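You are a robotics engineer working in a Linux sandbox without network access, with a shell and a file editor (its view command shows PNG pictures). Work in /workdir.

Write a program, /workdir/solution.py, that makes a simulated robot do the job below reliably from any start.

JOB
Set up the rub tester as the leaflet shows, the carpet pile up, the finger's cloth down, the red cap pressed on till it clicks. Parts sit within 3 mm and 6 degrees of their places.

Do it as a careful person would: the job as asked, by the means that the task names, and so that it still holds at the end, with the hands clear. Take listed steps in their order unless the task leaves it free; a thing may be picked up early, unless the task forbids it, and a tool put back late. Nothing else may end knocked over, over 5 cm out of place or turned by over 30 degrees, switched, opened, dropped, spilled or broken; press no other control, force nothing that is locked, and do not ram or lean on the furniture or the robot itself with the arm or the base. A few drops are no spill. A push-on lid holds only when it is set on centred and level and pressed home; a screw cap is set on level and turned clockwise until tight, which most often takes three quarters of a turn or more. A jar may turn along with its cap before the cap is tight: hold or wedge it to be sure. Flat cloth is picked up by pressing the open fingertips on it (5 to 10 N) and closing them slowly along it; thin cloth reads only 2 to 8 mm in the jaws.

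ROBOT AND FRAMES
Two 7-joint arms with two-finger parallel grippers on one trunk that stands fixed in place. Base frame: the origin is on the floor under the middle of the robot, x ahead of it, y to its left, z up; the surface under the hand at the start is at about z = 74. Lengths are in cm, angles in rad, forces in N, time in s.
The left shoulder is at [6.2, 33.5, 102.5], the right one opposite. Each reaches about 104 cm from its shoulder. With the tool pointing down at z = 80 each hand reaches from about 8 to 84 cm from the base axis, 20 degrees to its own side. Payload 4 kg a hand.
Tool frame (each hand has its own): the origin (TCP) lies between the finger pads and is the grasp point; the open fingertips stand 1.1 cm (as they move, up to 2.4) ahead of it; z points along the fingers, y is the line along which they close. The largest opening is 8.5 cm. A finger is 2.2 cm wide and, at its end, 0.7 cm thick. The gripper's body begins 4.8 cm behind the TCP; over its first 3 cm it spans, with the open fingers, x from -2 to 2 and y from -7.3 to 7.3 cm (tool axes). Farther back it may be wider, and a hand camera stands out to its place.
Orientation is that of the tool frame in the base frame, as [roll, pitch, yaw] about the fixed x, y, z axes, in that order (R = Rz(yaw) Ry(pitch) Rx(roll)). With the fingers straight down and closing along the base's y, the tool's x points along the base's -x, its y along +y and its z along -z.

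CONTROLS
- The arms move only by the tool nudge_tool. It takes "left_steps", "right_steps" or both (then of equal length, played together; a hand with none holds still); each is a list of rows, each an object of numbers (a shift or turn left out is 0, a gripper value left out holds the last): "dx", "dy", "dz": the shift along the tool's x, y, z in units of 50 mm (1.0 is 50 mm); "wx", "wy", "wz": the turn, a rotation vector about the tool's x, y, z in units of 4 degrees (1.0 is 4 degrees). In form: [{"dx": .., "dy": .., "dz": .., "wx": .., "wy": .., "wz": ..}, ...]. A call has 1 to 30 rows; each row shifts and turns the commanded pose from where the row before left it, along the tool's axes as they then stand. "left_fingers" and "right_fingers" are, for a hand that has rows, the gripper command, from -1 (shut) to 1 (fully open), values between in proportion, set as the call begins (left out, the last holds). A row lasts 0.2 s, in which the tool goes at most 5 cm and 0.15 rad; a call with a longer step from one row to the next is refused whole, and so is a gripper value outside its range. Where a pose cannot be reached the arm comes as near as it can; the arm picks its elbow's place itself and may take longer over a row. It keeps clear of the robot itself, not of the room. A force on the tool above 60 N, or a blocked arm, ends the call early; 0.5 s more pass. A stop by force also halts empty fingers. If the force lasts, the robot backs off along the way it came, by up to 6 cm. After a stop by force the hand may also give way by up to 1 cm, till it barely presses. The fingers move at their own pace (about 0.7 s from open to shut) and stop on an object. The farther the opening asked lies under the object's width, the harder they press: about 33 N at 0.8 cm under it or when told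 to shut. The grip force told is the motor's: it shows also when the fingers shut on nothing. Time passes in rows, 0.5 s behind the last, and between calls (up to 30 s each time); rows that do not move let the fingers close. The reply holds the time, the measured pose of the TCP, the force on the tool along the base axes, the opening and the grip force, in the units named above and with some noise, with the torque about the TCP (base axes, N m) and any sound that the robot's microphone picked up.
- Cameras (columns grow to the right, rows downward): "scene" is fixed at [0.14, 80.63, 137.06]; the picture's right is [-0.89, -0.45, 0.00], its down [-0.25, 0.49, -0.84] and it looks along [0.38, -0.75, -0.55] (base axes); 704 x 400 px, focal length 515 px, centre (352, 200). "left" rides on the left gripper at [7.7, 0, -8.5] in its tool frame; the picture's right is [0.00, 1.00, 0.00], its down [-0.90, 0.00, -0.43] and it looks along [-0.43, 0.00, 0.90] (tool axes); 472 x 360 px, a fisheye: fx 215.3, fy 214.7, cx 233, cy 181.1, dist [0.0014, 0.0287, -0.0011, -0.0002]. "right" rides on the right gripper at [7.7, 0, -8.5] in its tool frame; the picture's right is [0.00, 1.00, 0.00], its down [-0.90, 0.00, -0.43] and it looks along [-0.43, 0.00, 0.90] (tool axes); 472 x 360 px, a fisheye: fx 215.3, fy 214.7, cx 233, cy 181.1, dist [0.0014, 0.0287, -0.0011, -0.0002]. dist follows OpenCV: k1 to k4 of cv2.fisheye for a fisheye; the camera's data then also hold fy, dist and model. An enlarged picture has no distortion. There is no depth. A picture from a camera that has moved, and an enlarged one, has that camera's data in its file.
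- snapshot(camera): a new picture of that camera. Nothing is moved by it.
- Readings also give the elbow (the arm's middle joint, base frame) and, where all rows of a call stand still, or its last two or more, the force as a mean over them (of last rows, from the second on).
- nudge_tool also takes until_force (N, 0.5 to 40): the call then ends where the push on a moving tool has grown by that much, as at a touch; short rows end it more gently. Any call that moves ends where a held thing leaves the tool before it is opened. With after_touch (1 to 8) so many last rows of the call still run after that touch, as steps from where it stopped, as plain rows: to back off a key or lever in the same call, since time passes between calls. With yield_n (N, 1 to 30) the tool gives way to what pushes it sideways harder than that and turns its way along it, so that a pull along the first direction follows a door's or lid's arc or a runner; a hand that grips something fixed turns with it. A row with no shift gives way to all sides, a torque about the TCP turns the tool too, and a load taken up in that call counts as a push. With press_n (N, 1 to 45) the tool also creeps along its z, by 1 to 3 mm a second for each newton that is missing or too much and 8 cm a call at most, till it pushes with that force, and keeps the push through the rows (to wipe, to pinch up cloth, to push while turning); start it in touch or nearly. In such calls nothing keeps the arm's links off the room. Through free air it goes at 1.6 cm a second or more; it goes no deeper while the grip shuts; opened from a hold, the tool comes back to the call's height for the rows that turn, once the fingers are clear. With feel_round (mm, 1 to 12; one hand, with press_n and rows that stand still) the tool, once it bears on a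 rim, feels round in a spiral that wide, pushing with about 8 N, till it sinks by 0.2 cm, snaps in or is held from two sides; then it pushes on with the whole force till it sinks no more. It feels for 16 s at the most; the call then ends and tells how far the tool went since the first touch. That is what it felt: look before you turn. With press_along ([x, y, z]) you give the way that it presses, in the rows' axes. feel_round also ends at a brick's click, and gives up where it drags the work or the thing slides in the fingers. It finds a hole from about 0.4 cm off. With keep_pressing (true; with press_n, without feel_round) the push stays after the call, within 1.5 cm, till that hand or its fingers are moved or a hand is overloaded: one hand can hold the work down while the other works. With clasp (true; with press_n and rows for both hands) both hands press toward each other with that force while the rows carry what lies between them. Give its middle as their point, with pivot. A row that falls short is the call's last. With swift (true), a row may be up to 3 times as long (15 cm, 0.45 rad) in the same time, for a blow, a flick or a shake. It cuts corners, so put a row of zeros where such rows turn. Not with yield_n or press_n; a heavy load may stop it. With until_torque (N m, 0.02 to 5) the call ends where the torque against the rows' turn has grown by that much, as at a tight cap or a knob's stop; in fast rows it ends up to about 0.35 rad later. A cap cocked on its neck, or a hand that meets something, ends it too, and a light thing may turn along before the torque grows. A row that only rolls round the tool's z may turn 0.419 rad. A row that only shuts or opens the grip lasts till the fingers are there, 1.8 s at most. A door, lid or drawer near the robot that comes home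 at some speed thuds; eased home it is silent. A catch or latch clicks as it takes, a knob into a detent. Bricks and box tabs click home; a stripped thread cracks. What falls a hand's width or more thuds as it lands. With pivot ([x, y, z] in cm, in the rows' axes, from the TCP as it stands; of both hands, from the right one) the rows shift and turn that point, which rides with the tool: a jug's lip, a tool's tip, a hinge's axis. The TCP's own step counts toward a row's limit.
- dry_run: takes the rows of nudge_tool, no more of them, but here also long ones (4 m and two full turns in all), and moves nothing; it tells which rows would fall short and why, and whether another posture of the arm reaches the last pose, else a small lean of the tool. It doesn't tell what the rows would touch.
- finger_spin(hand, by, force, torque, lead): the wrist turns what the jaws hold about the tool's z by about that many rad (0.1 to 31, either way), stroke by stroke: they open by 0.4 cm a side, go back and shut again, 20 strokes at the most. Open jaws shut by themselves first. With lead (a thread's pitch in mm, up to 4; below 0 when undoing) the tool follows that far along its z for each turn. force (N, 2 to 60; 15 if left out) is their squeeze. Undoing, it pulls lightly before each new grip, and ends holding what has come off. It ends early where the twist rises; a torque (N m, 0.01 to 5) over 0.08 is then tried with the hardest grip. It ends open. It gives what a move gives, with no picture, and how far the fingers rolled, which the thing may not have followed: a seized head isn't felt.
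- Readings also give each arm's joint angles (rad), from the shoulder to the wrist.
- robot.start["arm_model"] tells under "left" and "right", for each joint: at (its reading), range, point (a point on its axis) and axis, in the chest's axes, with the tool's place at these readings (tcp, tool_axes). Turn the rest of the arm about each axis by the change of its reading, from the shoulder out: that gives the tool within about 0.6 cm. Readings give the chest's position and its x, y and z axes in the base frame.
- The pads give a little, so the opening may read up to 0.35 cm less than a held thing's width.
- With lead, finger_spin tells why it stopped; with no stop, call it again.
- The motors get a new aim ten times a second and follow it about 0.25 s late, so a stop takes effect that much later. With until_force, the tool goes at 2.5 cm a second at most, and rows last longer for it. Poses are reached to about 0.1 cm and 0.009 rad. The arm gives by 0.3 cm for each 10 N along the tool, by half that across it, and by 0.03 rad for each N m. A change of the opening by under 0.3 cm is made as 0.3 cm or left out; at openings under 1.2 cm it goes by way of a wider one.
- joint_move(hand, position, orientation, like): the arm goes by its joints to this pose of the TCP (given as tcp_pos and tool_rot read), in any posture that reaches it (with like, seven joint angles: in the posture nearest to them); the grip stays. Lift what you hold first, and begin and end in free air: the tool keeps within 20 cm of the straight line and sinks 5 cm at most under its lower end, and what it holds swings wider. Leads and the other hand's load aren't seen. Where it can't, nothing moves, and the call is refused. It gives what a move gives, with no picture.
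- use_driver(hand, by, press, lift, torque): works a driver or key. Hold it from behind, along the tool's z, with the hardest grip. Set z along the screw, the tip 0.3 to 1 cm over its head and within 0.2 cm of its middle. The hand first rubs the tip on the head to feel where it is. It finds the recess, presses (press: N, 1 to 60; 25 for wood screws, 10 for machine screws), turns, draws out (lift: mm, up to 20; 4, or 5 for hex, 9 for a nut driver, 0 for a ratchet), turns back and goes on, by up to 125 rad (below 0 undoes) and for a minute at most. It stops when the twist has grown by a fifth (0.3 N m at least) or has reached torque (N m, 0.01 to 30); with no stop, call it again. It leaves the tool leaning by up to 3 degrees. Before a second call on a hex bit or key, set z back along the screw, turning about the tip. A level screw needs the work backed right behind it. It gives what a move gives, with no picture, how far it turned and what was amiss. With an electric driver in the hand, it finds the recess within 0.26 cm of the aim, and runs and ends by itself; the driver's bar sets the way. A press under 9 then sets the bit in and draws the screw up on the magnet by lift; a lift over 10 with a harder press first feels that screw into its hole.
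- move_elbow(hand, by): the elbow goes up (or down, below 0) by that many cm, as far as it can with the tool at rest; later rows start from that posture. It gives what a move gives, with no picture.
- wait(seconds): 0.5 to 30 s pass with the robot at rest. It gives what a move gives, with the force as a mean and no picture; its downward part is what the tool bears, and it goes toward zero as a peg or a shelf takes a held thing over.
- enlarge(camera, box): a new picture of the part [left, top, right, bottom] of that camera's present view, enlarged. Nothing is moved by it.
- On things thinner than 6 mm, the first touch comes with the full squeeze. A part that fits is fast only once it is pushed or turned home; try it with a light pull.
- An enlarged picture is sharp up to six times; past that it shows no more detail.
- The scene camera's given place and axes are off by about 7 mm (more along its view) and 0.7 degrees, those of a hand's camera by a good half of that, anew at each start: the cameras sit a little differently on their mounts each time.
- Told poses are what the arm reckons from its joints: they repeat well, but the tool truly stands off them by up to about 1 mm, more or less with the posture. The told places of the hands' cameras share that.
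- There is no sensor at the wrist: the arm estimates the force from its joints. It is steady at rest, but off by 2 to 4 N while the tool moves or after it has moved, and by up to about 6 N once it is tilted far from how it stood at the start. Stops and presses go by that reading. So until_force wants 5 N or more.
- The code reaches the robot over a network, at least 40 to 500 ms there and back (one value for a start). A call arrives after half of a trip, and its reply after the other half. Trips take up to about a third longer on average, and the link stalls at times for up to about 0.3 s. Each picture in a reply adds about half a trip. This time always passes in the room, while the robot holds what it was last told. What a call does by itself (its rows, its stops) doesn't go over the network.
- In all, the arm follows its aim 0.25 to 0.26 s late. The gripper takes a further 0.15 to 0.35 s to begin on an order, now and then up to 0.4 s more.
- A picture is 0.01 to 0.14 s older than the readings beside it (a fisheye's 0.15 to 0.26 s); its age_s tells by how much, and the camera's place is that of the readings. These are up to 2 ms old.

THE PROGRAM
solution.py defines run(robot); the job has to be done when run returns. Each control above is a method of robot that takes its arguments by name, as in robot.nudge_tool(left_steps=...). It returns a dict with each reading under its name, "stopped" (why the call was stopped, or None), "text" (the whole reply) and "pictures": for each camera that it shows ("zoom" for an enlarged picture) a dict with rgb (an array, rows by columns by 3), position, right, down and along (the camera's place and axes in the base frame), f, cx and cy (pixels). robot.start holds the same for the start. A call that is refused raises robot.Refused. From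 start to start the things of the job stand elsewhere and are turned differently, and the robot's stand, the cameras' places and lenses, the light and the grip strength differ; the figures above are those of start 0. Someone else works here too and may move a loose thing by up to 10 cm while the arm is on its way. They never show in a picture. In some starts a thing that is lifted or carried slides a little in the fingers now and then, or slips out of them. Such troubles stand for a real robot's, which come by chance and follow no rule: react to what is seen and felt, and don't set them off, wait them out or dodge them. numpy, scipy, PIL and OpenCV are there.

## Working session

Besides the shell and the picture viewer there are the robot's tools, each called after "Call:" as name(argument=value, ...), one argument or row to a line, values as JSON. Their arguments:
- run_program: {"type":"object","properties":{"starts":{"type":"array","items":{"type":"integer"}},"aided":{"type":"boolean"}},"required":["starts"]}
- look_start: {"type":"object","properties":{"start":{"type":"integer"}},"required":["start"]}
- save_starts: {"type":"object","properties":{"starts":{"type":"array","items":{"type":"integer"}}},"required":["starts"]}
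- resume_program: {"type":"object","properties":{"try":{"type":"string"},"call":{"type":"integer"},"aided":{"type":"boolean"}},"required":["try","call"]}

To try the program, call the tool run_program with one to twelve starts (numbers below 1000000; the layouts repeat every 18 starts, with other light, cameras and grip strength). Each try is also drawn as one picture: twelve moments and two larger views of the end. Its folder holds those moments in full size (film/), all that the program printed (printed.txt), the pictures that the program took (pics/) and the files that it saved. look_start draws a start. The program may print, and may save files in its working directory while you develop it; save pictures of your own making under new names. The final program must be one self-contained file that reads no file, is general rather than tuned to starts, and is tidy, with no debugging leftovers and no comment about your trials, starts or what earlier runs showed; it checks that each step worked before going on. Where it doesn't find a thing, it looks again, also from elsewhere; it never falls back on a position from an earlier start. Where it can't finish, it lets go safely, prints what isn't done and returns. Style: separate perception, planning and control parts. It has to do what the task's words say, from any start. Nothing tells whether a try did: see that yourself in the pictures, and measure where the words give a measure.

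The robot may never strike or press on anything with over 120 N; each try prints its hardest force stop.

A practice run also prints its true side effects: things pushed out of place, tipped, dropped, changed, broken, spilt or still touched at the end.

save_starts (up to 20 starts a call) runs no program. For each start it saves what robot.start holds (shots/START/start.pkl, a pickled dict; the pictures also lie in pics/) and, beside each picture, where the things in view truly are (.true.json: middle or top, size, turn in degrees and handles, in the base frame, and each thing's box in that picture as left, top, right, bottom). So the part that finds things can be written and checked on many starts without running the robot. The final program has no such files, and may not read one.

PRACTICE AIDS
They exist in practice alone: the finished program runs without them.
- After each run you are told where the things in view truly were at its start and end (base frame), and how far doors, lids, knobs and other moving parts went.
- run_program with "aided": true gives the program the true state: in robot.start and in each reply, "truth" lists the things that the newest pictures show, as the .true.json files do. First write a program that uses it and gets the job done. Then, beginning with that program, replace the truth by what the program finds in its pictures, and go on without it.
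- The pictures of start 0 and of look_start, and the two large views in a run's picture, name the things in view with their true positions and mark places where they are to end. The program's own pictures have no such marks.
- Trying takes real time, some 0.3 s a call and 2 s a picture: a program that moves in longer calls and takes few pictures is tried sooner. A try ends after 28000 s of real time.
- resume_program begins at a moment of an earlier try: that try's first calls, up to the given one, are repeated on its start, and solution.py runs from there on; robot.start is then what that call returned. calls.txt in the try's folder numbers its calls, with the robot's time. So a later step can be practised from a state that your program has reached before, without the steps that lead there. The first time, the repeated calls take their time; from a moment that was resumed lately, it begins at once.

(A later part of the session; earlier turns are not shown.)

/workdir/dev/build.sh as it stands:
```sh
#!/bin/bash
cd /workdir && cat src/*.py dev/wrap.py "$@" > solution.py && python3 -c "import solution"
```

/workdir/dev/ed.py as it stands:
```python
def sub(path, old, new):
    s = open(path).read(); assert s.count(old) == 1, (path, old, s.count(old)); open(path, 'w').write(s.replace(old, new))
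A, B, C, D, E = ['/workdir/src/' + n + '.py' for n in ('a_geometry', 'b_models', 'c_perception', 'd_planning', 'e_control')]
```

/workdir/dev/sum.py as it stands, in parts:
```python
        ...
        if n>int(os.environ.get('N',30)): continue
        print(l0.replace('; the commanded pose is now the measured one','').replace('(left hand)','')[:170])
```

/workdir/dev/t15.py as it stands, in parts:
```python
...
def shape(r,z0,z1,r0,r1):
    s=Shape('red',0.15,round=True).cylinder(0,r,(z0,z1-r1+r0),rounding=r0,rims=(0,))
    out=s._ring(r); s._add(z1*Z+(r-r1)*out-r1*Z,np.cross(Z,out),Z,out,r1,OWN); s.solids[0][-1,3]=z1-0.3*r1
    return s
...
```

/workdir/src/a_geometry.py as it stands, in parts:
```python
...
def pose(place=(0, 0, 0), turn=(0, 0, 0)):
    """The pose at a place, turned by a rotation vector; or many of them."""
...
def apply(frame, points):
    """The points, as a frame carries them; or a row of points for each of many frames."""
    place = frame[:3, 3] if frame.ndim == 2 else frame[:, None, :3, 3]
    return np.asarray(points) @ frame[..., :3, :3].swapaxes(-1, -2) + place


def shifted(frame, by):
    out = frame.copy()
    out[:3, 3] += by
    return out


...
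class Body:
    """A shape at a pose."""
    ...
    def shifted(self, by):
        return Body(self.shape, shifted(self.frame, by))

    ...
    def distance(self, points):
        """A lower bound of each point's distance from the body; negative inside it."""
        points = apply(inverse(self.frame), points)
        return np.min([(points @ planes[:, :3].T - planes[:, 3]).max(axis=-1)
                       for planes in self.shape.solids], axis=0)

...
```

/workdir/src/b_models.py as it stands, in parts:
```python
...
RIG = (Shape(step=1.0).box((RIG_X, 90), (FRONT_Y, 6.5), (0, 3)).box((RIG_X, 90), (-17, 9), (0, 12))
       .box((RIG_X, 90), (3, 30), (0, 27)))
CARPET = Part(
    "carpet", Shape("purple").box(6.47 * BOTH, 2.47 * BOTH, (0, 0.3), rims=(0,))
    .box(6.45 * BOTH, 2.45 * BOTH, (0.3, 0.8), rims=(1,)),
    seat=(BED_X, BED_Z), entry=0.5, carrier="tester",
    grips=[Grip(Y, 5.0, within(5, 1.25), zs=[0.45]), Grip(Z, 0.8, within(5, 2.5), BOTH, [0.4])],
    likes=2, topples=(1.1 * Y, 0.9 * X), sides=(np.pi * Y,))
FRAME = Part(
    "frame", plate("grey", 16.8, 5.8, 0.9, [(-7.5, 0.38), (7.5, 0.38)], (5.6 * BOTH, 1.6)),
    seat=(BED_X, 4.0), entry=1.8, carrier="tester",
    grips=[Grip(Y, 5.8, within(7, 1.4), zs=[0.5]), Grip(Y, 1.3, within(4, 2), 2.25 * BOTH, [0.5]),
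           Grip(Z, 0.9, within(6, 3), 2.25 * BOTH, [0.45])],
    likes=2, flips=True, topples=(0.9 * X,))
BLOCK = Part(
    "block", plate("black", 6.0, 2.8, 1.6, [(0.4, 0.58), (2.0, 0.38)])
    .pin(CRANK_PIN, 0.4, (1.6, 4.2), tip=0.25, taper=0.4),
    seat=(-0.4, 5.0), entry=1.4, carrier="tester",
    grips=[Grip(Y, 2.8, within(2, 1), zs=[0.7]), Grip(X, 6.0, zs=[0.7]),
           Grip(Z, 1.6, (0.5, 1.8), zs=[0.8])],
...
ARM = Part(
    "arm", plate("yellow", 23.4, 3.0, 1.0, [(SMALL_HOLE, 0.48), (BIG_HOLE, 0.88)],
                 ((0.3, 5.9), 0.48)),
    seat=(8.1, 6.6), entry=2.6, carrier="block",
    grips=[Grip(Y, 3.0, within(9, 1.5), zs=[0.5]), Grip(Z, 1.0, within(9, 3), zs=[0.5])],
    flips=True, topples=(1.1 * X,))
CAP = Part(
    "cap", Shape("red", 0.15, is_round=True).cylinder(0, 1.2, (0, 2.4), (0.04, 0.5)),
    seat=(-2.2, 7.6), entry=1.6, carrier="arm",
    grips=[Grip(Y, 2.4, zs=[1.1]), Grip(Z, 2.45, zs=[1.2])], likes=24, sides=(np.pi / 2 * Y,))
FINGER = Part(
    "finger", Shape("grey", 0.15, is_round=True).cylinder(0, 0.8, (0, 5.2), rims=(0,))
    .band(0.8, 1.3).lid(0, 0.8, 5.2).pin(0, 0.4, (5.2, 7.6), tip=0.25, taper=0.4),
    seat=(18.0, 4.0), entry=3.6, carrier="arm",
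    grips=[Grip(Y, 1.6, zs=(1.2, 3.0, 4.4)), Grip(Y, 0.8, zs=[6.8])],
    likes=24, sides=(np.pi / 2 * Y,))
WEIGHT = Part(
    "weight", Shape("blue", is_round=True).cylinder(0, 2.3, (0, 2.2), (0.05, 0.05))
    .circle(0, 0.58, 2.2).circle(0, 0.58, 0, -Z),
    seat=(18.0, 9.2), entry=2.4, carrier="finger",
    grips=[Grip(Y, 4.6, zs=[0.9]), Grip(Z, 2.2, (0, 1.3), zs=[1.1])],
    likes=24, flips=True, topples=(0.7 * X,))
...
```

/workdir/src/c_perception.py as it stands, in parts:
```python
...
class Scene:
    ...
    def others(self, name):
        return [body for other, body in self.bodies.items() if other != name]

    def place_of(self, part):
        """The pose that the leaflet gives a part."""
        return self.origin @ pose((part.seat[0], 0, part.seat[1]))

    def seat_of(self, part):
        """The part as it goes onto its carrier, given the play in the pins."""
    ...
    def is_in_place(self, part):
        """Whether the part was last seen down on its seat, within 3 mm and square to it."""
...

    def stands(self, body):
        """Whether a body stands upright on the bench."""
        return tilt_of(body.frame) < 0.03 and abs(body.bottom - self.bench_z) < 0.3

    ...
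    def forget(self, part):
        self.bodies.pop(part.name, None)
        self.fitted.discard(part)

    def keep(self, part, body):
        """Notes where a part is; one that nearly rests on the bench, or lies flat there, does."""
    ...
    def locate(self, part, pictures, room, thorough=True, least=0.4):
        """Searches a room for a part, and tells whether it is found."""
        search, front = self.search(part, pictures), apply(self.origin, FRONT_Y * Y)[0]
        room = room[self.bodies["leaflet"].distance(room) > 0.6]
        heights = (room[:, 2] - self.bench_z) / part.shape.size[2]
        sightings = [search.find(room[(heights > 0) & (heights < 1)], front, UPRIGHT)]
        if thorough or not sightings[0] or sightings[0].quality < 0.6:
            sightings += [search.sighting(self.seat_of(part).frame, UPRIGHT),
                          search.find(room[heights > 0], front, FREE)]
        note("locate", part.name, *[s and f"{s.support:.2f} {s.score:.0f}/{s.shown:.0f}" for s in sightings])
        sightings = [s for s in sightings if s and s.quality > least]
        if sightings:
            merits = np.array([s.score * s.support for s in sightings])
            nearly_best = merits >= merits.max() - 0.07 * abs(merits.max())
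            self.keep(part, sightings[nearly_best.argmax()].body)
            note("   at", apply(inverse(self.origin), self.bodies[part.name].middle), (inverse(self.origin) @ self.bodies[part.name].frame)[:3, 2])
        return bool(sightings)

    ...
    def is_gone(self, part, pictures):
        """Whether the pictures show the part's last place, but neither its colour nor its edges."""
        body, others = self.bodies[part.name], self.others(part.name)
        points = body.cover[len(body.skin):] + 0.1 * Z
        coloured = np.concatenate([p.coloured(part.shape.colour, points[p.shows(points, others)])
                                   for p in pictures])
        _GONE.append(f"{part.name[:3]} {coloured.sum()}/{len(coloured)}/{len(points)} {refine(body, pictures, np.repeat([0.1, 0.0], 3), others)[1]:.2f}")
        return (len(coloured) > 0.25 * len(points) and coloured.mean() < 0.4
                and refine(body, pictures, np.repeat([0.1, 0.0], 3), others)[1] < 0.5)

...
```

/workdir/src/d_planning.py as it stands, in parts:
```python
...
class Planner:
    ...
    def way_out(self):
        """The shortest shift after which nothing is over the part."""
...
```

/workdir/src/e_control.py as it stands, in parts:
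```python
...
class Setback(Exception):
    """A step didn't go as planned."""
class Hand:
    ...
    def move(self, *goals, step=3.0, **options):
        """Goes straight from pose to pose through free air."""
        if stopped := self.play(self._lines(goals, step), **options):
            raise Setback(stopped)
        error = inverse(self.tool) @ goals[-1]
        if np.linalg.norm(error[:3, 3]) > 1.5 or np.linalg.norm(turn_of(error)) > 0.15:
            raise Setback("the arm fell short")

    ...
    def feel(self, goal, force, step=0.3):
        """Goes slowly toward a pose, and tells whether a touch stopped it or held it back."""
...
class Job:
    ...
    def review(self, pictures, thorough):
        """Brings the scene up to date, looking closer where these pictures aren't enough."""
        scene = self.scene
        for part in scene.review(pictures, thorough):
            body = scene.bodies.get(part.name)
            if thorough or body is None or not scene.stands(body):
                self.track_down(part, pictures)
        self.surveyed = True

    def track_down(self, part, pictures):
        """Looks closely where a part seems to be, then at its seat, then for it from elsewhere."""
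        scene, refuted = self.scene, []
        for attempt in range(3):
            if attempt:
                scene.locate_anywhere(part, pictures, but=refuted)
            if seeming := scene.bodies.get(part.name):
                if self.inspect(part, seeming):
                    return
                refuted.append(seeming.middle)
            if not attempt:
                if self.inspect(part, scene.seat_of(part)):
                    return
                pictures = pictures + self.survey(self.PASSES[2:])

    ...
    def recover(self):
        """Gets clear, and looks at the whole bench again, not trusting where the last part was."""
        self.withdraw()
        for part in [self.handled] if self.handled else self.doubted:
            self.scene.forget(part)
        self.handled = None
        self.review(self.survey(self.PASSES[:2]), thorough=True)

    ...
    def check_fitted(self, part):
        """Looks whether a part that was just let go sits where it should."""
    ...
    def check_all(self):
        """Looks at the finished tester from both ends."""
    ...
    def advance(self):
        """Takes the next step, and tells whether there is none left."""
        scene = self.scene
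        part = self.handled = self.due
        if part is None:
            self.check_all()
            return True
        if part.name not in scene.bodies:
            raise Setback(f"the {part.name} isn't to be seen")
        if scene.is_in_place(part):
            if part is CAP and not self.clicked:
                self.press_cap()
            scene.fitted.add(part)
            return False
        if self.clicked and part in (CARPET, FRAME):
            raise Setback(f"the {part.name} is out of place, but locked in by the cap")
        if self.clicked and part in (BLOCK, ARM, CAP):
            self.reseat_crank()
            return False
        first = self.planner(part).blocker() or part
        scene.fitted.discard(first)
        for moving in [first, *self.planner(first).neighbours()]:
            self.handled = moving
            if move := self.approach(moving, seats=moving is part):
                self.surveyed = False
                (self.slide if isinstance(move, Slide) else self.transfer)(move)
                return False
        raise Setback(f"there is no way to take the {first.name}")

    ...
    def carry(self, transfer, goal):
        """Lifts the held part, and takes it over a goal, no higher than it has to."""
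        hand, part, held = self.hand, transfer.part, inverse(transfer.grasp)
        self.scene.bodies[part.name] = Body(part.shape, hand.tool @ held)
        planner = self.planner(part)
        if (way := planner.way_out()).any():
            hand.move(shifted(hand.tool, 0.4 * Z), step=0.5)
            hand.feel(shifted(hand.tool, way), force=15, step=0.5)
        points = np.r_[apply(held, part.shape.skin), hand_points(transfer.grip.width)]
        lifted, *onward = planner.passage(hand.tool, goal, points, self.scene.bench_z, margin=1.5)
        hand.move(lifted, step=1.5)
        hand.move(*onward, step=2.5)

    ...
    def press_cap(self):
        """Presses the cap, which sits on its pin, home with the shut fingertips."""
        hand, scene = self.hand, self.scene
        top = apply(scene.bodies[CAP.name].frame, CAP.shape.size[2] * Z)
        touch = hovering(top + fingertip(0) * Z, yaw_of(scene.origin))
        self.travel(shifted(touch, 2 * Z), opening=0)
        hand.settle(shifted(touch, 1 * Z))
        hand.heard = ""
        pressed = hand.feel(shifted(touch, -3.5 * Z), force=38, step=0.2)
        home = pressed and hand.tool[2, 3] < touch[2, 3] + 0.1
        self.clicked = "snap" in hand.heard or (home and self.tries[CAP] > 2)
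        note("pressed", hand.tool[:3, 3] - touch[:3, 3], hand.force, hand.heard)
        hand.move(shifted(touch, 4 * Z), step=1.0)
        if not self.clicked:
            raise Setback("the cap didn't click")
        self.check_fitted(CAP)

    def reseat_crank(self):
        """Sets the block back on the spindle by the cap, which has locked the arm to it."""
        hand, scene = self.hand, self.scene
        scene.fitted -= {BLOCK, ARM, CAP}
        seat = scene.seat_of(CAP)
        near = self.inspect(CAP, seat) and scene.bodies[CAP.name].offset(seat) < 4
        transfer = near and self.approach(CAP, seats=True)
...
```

```bash
cd /workdir; grep -v "follow\|TEXT\|leaflet\|neighbours\|measure tester\|measure block" runs/029_start77/notes.txt | sed 's/ {.*//; s/; the commanded pose is now the measured one//' | cut -c1-130 | sed -n '42,125p'
```

```text
#272    at [17.62 0.79 10.33] [-0.09 0.17 0.98]
#279 locate weight None 0.18 -18/44 0.99 49/44
#279    at [17.63 0.82 10.34] [-0.06 0.14 0.99]
#280 plan weight REST[ 16. -15.   1.] tilt 0 grip 0 at [0.4 0.  2.6] lean [6, 15] open 6.8
#301 grip 4.60 [0.004 -0.054 0.056] [-1.00 -0.30 0.40]
#303 SETBACK stopped in row 7 (left hand): the held thing left the tool [59.59 10.18 83.74] 
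#337 locate weight 0.00 0/0 0.98 29/83 0.98 30/83
#337    at [17.95 -0.21 10.32] [0.00 0.00 1.00]
#344 locate weight None 1.00 46/44 0.99 46/44
#344    at [17.97 -0.19 10.31] [0.00 0.00 1.00]
#345 plan weight REST[ 12. -15.   1.] tilt 0 grip 0 at [ 0.  -0.   2.6] lean [0, 0] open 6.8
#366 grip 4.60 [-0.055 0.029 -0.034] [1.00 0.90 -2.10]
#368 SETBACK stopped in row 8 (left hand): the arm was blocked [66.18 10.99 86.52] 
#405 locate weight 0.00 0/0 0.98 27/82 0.98 27/82
#405    at [18.19 0.37 10.37] [0.00 0.00 1.00]
#412 locate weight None 0.41 23/44 0.98 45/44
#412    at [18.21 0.33 10.34] [0.01 0.00 1.00]
#413 plan weight REST[ 16. -15.   1.] tilt 0 grip 0 at [-0.   0.   2.6] lean [1, 0] open 6.8
#432 grip 4.60 [-0.07 -0.05 0.09] [2.50 1.40 -1.80]
#434 SETBACK stopped in row 8 (left hand): the arm was blocked [66.38 9.84 85.96] 
#471 locate weight 0.00 0/0 0.93 26/83 0.97 28/83
#471    at [18.10 0.29 10.33] [-0.01 0.05 1.00]
#480 locate weight None 0.36 19/44 0.97 45/44
#480    at [18.16 0.35 10.27] [0.01 0.01 1.00]
#481 plan weight REST[ 16. -15.   1.] tilt 0 grip 0 at [-0.   0.   2.6] lean [1, 0] open 6.8
#495 grip 4.35 [0.003 -0.021 -0.033] [2.00 -0.50 -0.50]
#497 SETBACK stopped in row 8 (left hand): the arm was blocked [66.67 9.35 85.65] 
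#536 locate weight 0.00 0/0 0.93 27/84 0.96 30/84
#536    at [18.22 0.19 10.32] [-0.02 0.05 1.00]
#545 locate weight None 0.99 46/44 0.98 46/44
#545    at [18.22 0.23 10.30] [0.00 0.00 1.00]
#546 plan weight REST[ 12. -15.   1.] tilt 0 grip 0 at [-0.   0.   2.6] lean [0, 0] open 6.8
#568 grip 4.35 [0.016 -0.006 0.037] [0.90 -1.40 -0.60]
#570 SETBACK stopped in row 7 (left hand): the arm was blocked [66.81 9.99 86.01] 
#605 locate weight 0.00 0/0 0.97 28/84 0.98 30/85
#605    at [18.24 0.13 10.34] [-0.01 0.04 1.00]
#613 locate weight None 0.40 25/44 0.99 45/44
#613    at [18.27 0.16 10.34] [0.00 0.01 1.00]
#614 plan weight REST[ 12. -15.   1.] tilt 0 grip 0 at [ 0.  -0.   2.6] lean [1, 0] open 6.8
#636 grip 4.56 [0.027 -0.017 -0.033] [-0.30 1.10 -0.70]
#638 SETBACK stopped in row 7 (left hand): the held thing left the tool [58.87 12.85 82.81] 
#670 locate weight 0.00 0/0 0.48 -19/83 0.98 28/82
#670    at [17.69 0.78 10.33] [-0.07 0.18 0.98]
#679 locate weight None 0.20 -17/44 0.98 48/44
#679    at [17.75 0.75 10.32] [-0.05 0.14 0.99]
#680 plan weight REST[ 12. -15.   1.] tilt 0 grip 0 at [0.4 0.  2.6] lean [6, 15] open 6.8
#695 grip 4.41 [0.018 -0.004 -0.031] [-0.40 0.50 0.50]
#697 SETBACK stopped in row 9 (left hand): the arm was blocked [65.90 9.29 86.80] 
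#736 locate weight 0.00 0/0 0.94 28/82 0.98 30/82
#736    at [17.87 0.44 10.28] [-0.02 0.05 1.00]
#744 locate weight None 0.30 7/44 0.99 46/44
#744    at [17.82 0.44 10.30] [0.01 0.01 1.00]
#745 plan weight REST[ 16. -15.   1.] tilt 0 grip 0 at [-0.   0.   2.6] lean [1, 0] open 6.8
#768 grip 4.41 [0.04 0.13 -0.05] [0.60 -0.90 -0.20]
#770 SETBACK stopped in row 9 (left hand): the arm was blocked [66.47 9.63 85.93] 
#809 locate weight 0.00 0/0 0.98 29/83 0.98 30/83
#809    at [17.94 0.20 10.29] [0.00 0.00 1.00]
#818 locate weight None 0.98 44/44 0.99 45/44
#818    at [17.98 0.23 10.31] [0.00 0.00 1.00]
#819 plan weight REST[ 12. -15.   1.] tilt 0 grip 0 at [-0.   0.   2.6] lean [0, 0] open 6.8
#838 grip 4.60 [0.019 0.007 0.019] [0.00 -0.70 -1.80]
#840 SETBACK stopped in row 5 (left hand): the held thing left the tool [61.44 12.01 84.74] 
#873 locate weight 0.00 0/0 0.43 -26/82 0.99 31/81
#873    at [17.46 0.52 10.32] [-0.14 0.05 0.99]
#881 locate weight None 0.20 -16/44 0.98 46/44
#881    at [17.47 0.54 10.30] [-0.13 0.01 0.99]
#882 plan weight REST[ 12. -15.   1.] tilt 0 grip 0 at [ 0.  -0.   2.6] lean [8, 0] open 6.8
#899 grip 4.52 [0.004 0.019 -0.037] [1.00 0.30 -2.30]
#901 SETBACK stopped in row 9 (left hand): the held thing left the tool [58.80 13.27 83.54] 
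#935 locate weight 0.00 0/0 0.45 -23/82 0.99 30/82
#935    at [18.55 1.03 10.22] [0.15 0.24 0.96]
#944 locate weight None 0.14 -24/44 1.00 51/44
#944    at [18.58 1.04 10.21] [0.16 0.22 0.96]
#945 plan weight REST[ 12. -15.   1.] tilt 0 grip 0 at [-0.4  0.   2.6] lean [2, 15] open 6.8
#960 grip 4.56 [-0.01 0.03 0.06] [1.60 0.70 -0.40]
#962 SETBACK stopped in row 5 (left hand): the held thing left the tool [61.83 11.96 85.68] 
#994 locate weight 0.00 -0/2 0.39 -29/84 0.98 42/87
#994    at [18.30 -1.21 10.20] [0.07 -0.29 0.96]
#1003 locate weight None 0.13 -26/44 0.95 47/44
#1003    at [18.36 -1.21 10.15] [0.06 -0.28 0.96]
#1004 plan weight REST[ 12. -15.   1.] tilt 0 grip 0 at [ 0.4 -0.   2.6] lean [2, 15] open 6.8
#1018 grip 4.60 [-0.016 -0.017 0.010] [-0.10 0.70 0.20]
#1022 held weight 0.45 14/20 [1.47 -0.02 0.24] [-0.00 -0.64 -0.00]
#1025 held weight 0.52 12/15 [-0.022 -0.029 -0.020] [-0.001 -0.016 0.000]
```

```bash
cd /workdir; cat > /tmp/e.py <<'EOF'
exec(open('/workdir/dev/ed.py').read())
sub(C, '''    def stands(self, body):
''', '''    def finger_under_weight(self):
        """The finger, if the weight that hides it is up where nothing else holds it; or None."""
        if weight := self.bodies.get(WEIGHT.name):
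            miss = weight.middle - apply(self.place_of(WEIGHT), WEIGHT.shape.centre)
            if (np.abs(miss) < [1.5, 1.5, 0.5]).all():
                return Body(FINGER.shape, weight.frame @ pose((FINGER.seat[1] - WEIGHT.seat[1]) * Z))
        return None

    def stands(self, body):
'''.replace('''                return Body(FINGER.shape, weight.frame @ pose((FINGER.seat[1] - WEIGHT.seat[1]) * Z))
''','''                below = pose((FINGER.seat[1] - WEIGHT.seat[1]) * Z)
                return Body(FINGER.shape, weight.frame @ below)
'''))
sub(C, '''        body, others = self.bodies[part.name], self.others(part.name)
        points = body.cover''', '''        body, others = self.bodies[part.name], self.others(part.name)
        if part is FINGER and self.finger_under_weight():
            return False
        points = body.cover''')
sub(C, '''        sightings = [s for s in sightings if s and s.quality > least]
''', '''        rig = Body(RIG, self.origin)
        sightings = [s for s in sightings
                     if s and s.quality > least and rig.distance(s.body.middle) > 0]
''')
sub(E, '''        scene, refuted = self.scene, []
        for attempt in range(3):
''', '''        scene, refuted = self.scene, []
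        if part is FINGER and (finger := scene.finger_under_weight()):
            scene.keep(part, finger)
            return
        for attempt in range(3):
''')
sub(E, '''        self.scene.bodies[part.name] = Body(part.shape, hand.tool @ held)
        planner = self.planner(part)
        if (way := planner.way_out()).any():
            hand.move(shifted(hand.tool, 0.4 * Z), step=0.5)
            hand.feel(shifted(hand.tool, way), force=15, step=0.5)
''', '''        self.scene.bodies[part.name] = body = Body(part.shape, hand.tool @ held)
        planner = self.planner(part)
        if (way := planner.way_out()).any():
            hand.move(shifted(hand.tool, 0.4 * Z), step=0.5)
            hand.feel(shifted(hand.tool, way), force=15, step=0.5)
        elif np.linalg.norm(body.middle - self.scene.seat_of(part).middle) < part.entry:
            hand.move(shifted(hand.tool, (part.entry + 0.5) * Z), step=1.0)
''')
sub(E, '''        """Lifts the held part, and takes it over a goal, no higher than it has to."""''',
       '''        """Frees the held part, and takes it over a goal, no higher than it has to."""''')
sub(E, '''        self.check_fitted(CAP)
        self.check_fitted(ARM)
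''', '''        self.check_fitted(CAP)
        self.check_fitted(ARM)
        if scene.finger_under_weight():
            scene.forget(FINGER)
            scene.forget(WEIGHT)
            self.handled = None
            self.recover()
''')
EOF
python3 /tmp/e.py; sed -n '/def reseat_crank/,/def slide/p' src/e_control.py
```

```text
    def reseat_crank(self):
        """Sets the block back on the spindle by the cap, which has locked the arm to it."""
        hand, scene = self.hand, self.scene
        scene.fitted -= {BLOCK, ARM, CAP}
        seat = scene.seat_of(CAP)
        near = self.inspect(CAP, seat) and scene.bodies[CAP.name].offset(seat) < 4
        transfer = near and self.approach(CAP, seats=True)
        if not (isinstance(transfer, Transfer) and transfer.seats):
            raise Setback("the crank has come off the spindle, and can't be taken by the cap")
        self.take(transfer)
        self.carried = None
        goal = seat.frame @ transfer.grasp
        above = shifted(goal, (BLOCK.entry + 0.5) * Z)
        hand.move(at_height(hand.tool, above[2, 3]), above, step=0.5)
        hand.settle(above, rounds=2)
        hand.feel(shifted(goal, -0.8 * Z), force=8, step=0.25)
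        note("down", hand.tool[:3, 3] - goal[:3, 3], hand.force)
        for _ in range(2):
            if hand.holds and hand.tool[2, 3] - goal[2, 3] > self.SEATED:
                hand.play([hand.tool] * 5, press_n=8, feel_round=6)
                hand.rest()
                note("felt round", hand.tool[:3, 3] - goal[:3, 3], hand.force)
        self.release(transfer.grip.width)
        for part in (BLOCK, ARM):
            scene.bodies[part.name] = scene.seat_of(part)
        self.check_fitted(CAP)
        self.check_fitted(ARM)
        if scene.finger_under_weight():
            scene.forget(FINGER)
            scene.forget(WEIGHT)
            self.handled = None
            self.recover()

    def slide(self, slide):
```

```bash
cd /workdir; cat > /tmp/e.py <<'EOF'
exec(open('/workdir/dev/ed.py').read())
sub(E, '''        for part in (BLOCK, ARM):
            scene.bodies[part.name] = scene.seat_of(part)
        self.check_fitted(CAP)
        self.check_fitted(ARM)
        if scene.finger_under_weight():
            scene.forget(FINGER)
            scene.forget(WEIGHT)
            self.handled = None
            self.recover()
''', '''        scene.bodies[BLOCK.name] = scene.seat_of(BLOCK)
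        for part in (ARM, CAP, FINGER, WEIGHT):
            scene.forget(part)
        self.recover()
''')
sub(E, '''        scene = self.scene
        part = self.handled = self.due
        if part is None:
            self.check_all()
            return True
        if part.name not in scene.bodies:
            raise Setback(f"the {part.name} isn't to be seen")
        if scene.is_in_place(part):
''', '''        hand, scene = self.hand, self.scene
        if "pop" in hand.heard:
            self.clicked, hand.heard = False, ""
            scene.fitted.discard(CAP)
        part = self.handled = self.due
        if part is None:
            self.check_all()
            return True
        if scene.is_in_place(part):
''')
sub(E, '''        if self.clicked and part in (CARPET, FRAME):
            raise Setback(f"the {part.name} is out of place, but locked in by the cap")
        if self.clicked and part in (BLOCK, ARM, CAP):
            self.reseat_crank()
            return False
''', '''        if self.clicked and part in (BLOCK, ARM, CAP):
            self.reseat_crank()
            return False
        if part.name not in scene.bodies:
            raise Setback(f"the {part.name} isn't to be seen")
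        if self.clicked and part in (CARPET, FRAME):
            raise Setback(f"the {part.name} is out of place, but locked in by the cap")
''')
sub(E, '''        scene.fitted -= {BLOCK, ARM, CAP}
        seat = scene.seat_of(CAP)
''', '''        scene.fitted -= {ARM, CAP}
        self.handled, seat = ARM, scene.seat_of(CAP)
''')
EOF
python3 /tmp/e.py; ALL=1 python3 dev/resume.py 027_start77 453; grep -h "heard" runs/0[12]*/notes.txt | sed 's/.*heard: //; s/ |.*//' | sort | uniq -c
```

```text
      1 pop
     56 snap
     12 thud
```

Call:
resume_program(
  try="027_start77",
  call=453,
)

```text
start 77: the program ran to its end; ended at 1657 s after 393 calls; force stops 0; side effects: none; picture: runs/030_start77/film.png
truly, at the start (base frame, cm): purple carpet specimen middle [63.2, -11.8, 74.5], turned -60.0 degrees; hold-down frame middle [47.3, -1.3, 74.4], turned -121.0 degrees; crank block middle [56.3, 36.5, 76.1], turned -68.0 degrees; rubbing arm middle [43.7, 31.9, 74.5], turned -91.0 degrees; rubbing finger middle [58.2, 11.0, 77.8], turned -77.0 degrees; blue ring weight middle [58.6, 16.9, 75.1], turned -100.0 degrees; red retaining cap middle [49.1, 30.8, 75.2], turned 139.0 degrees; green tube plug middle [43.6, -25.3, 74.7], turned 179.0 degrees
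truly, at the end (base frame, cm): purple carpet specimen middle [68.5, 6.4, 77.5], turned -90.0 degrees; hold-down frame middle [68.6, 6.5, 78.4], turned -90.0 degrees; crank block middle [68.4, 27.5, 81.1], turned -86.0 degrees; rubbing arm middle [68.4, 18.9, 81.1], turned -90.0 degrees; rubbing finger middle [68.4, 9.0, 81.8], turned -80.0 degrees; blue ring weight middle [68.4, 9.1, 84.3], turned 5.0 degrees; red retaining cap middle [68.3, 29.3, 82.9], turned 157.0 degrees; leaflet middle [88.3, 7.9, 87.3], turned -90.0 degrees; blue tube plug middle [47.6, -43.3, 74.7], turned 179.0 degrees; green tube plug middle [43.6, -25.3, 74.7], turned 179.0 degrees; green tube plug middle [51.6, -25.3, 74.7], turned 179.0 degrees; blue tube plug middle [55.6, -43.3, 74.7], turned 179.0 degrees; yellow tube plug middle [59.6, -25.3, 74.7], turned 179.0 degrees
Setback: the tester doesn't look complete
Setback: the crank has come off the spindle, and can't be taken by the cap
The rub tester is set up.
```

```bash
cd /workdir; grep -v "follow\|TEXT\|leaflet\|neighbours\|measure tester\|measure block" runs/030_start77/notes.txt | sed 's/ {.*//; s/; the commanded pose is now the measured one//' | cut -c1-130 | head -70
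```

```text
#10   measure frame 0.99 [20.51 0.07 4.03] [0.000 0.000 -0.000]
#10   measure arm 0.85 [8.07 0.13 6.54] [0.000 0.000 -0.035]
#10   measure cap 0.43 [-2.27 -0.03 7.57] [0.000 0.000 0.001]
#10   measure weight 0.54 [17.80 0.05 9.04] [0.000 0.000 -0.002]
#10 final 2
#10 SETBACK the tester doesn't look complete [64.49 13.11 91.98] 
#43 locate arm 0.00 0/0 0.59 -2/207 0.90 71/216
#43    at [7.86 -0.08 7.46] [0.15 0.01 0.99]
#43 locate cap 0.00 0/0 0.59 -2/19 0.99 26/40
#43    at [-2.09 -0.07 10.62] [0.16 -0.03 0.99]
#43   measure finger 0.88 [17.78 -0.01 4.00] [0.000 0.000 0.000]
#53 locate arm None 0.70 95/168 0.92 166/172
#53    at [7.89 0.07 7.44] [0.16 -0.03 0.99]
#65 locate cap None 0.17 1/13 1.00 44/33
#65    at [-2.04 -0.00 10.61] [0.15 0.01 0.99]
#76 locate cap None 0.24 1/14 1.00 43/33
#76    at [-2.03 0.01 10.60] [0.15 0.01 0.99]
#77 plan cap REST[ 12. -15.   1.] tilt 0 grip 0 at [ 0. -0.  3.] lean [8, 0] open 4.6
#82 SETBACK the crank has come off the spindle, and can't be taken by the cap [68.39 28.93 94.47] 
#108 locate arm 0.00 0/0 0.77 36/198 0.97 84/196
#108    at [7.92 0.03 7.43] [0.15 0.01 0.99]
#108   measure finger 0.92 [17.67 0.01 4.00] [0.000 0.000 0.000]
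#118 locate arm None 0.73 95/171 0.91 163/173
#118    at [7.86 -0.00 7.44] [0.16 -0.04 0.99]
#129 locate cap None 0.19 1/13 1.00 44/33
#129    at [-2.10 -0.04 10.62] [0.15 0.00 0.99]
#130 plan cap seat grip 0 at [-0.  0.  3.] lean [9, 0] open 4.6
#149 grip 2.36 [0.020 -0.021 0.012] [0.70 0.80 -0.60]
#156 down [0.01 -0.01 1.89] [1.00 1.00 1.60]
#158 felt round [-0.13 0.07 1.26] [1.60 -1.40 -0.30]
#160 felt round [-0.27 0.04 0.11] [1.30 0.20 -1.20]
#196 locate arm 0.74 -1/10 0.81 83/244 0.81 81/244
#196    at [8.03 -0.12 7.17] [0.00 0.00 1.00]
#196 locate cap None 0.99 25/44 0.99 25/44
#196    at [-2.18 -0.23 8.80] [0.00 0.00 1.00]
#196 locate weight 0.00 0/0 0.92 22/84 0.99 35/84
#196    at [18.50 -0.04 10.31] [0.15 0.03 0.99]
#196 locate finger 0.56 -0/73 0.65 -9/20 0.46 7/40
#206 locate arm None 0.95 173/172 0.98 173/172
#206    at [8.11 -0.07 7.14] [0.00 0.00 1.00]
#217 locate cap None 1.00 43/33 1.00 43/33
#217    at [-2.12 -0.22 8.81] [0.00 0.00 1.00]
#225 locate weight None 0.20 -11/44 1.00 48/44
#225    at [18.59 0.01 10.33] [0.16 0.00 0.99]
#226 plan weight REST[ 12. -15.   1.] tilt 0 grip 0 at [-0.   0.   2.6] lean [9, 0] open 6.8
#247 grip 4.56 [-0.021 -0.059 0.016] [0.20 0.90 -1.90]
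#253 held weight 0.97 21/17 [0.024 0.004 -0.015] [-0.001 0.019 0.000]
#256 held weight 0.98 21/17 [-0.000 0.000 0.001] [-0.000 0.001 0.000]
#259 set down [0.07 -0.05 0.01] [0.60 0.40 -2.30]
#274 locate weight 0.95 80/65 0.00 0/0 0.96 80/65
#274    at [12.02 -14.91 1.10] [0.00 0.00 1.00]
#275 plan finger seat grip 0 at [-0.   0.   6.4] lean [9, 0] open 3.8
#298 grip 1.56 [0.05 0.03 0.07] [1.10 0.80 -0.90]
#305 held finger 0.99 10/20 [0.06 -0.01 0.01] [-0.005 -0.026 -0.000]
#305   measure arm 0.98 [8.00 -0.05 6.64] [0.000 0.000 0.009]
#310 held finger 0.98 11/20 [0.018 0.001 -0.034] [-0.001 0.001 -0.000]
#310   measure arm 1.00 [7.99 -0.06 6.64] [0.000 0.000 0.010]
#319 down [0.01 -0.02 0.09] [1.50 -0.50 0.30]   
#322 centred [0.00 0.01 0.10] [0.20 -0.50 -0.60]
#329   measure finger 1.00 [18.05 -0.02 3.98] [0.000 0.000 0.001]
#329 fitted finger
#330 plan weight seat grip 0 at [-0.   0.   2.6] lean [0, 0] open 6.8
#349 grip 4.56 [-0.016 0.034 0.027] [1.00 1.70 -2.60]
#356 held weight 0.94 21/18 [0.010 0.006 -0.003] [-0.000 0.017 0.000]
#356   measure finger 0.00 [18.05 -0.02 3.98] [0.000 0.000 0.001]
#360 held weight 0.94 21/18 [-0.003 -0.000 0.007] [-0.001 0.004 0.000]
#360   measure finger 0.00 [18.05 -0.02 3.98] [0.000 0.000 0.001]
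#370 down [0.05 0.10 -0.02] [-2.10 1.40 -0.90]   
#373 centred [-0.08 0.07 -0.03] [-0.10 0.30 -4.60]
#380   measure weight 0.99 [18.00 -0.06 9.19] [0.000 0.000 0.002]
```

```bash
cd /workdir && cat dev/build.sh dev/final.sh && wc -l src/* && ls runs | tail -20
```

```text
#!/bin/bash
cd /workdir && cat src/*.py dev/wrap.py "$@" > solution.py && python3 -c "import solution"
#!/bin/bash
cd /workdir && cat src/*.py | grep -v -E '^\s*(note\(|_GONE\.)' > solution.py && python3 -c "import solution"
   323 src/a_geometry.py
   161 src/b_models.py
   742 src/c_perception.py
   331 src/d_planning.py
   605 src/e_control.py
  2162 total
026_start62
026_start64
026_start65
026_start66
026_start67
027_start70
027_start71
027_start72
027_start73
027_start74
027_start75
027_start76
027_start77
027_start78
027_start79
027_start80
027_start81
028_start77
029_start77
030_start77
```

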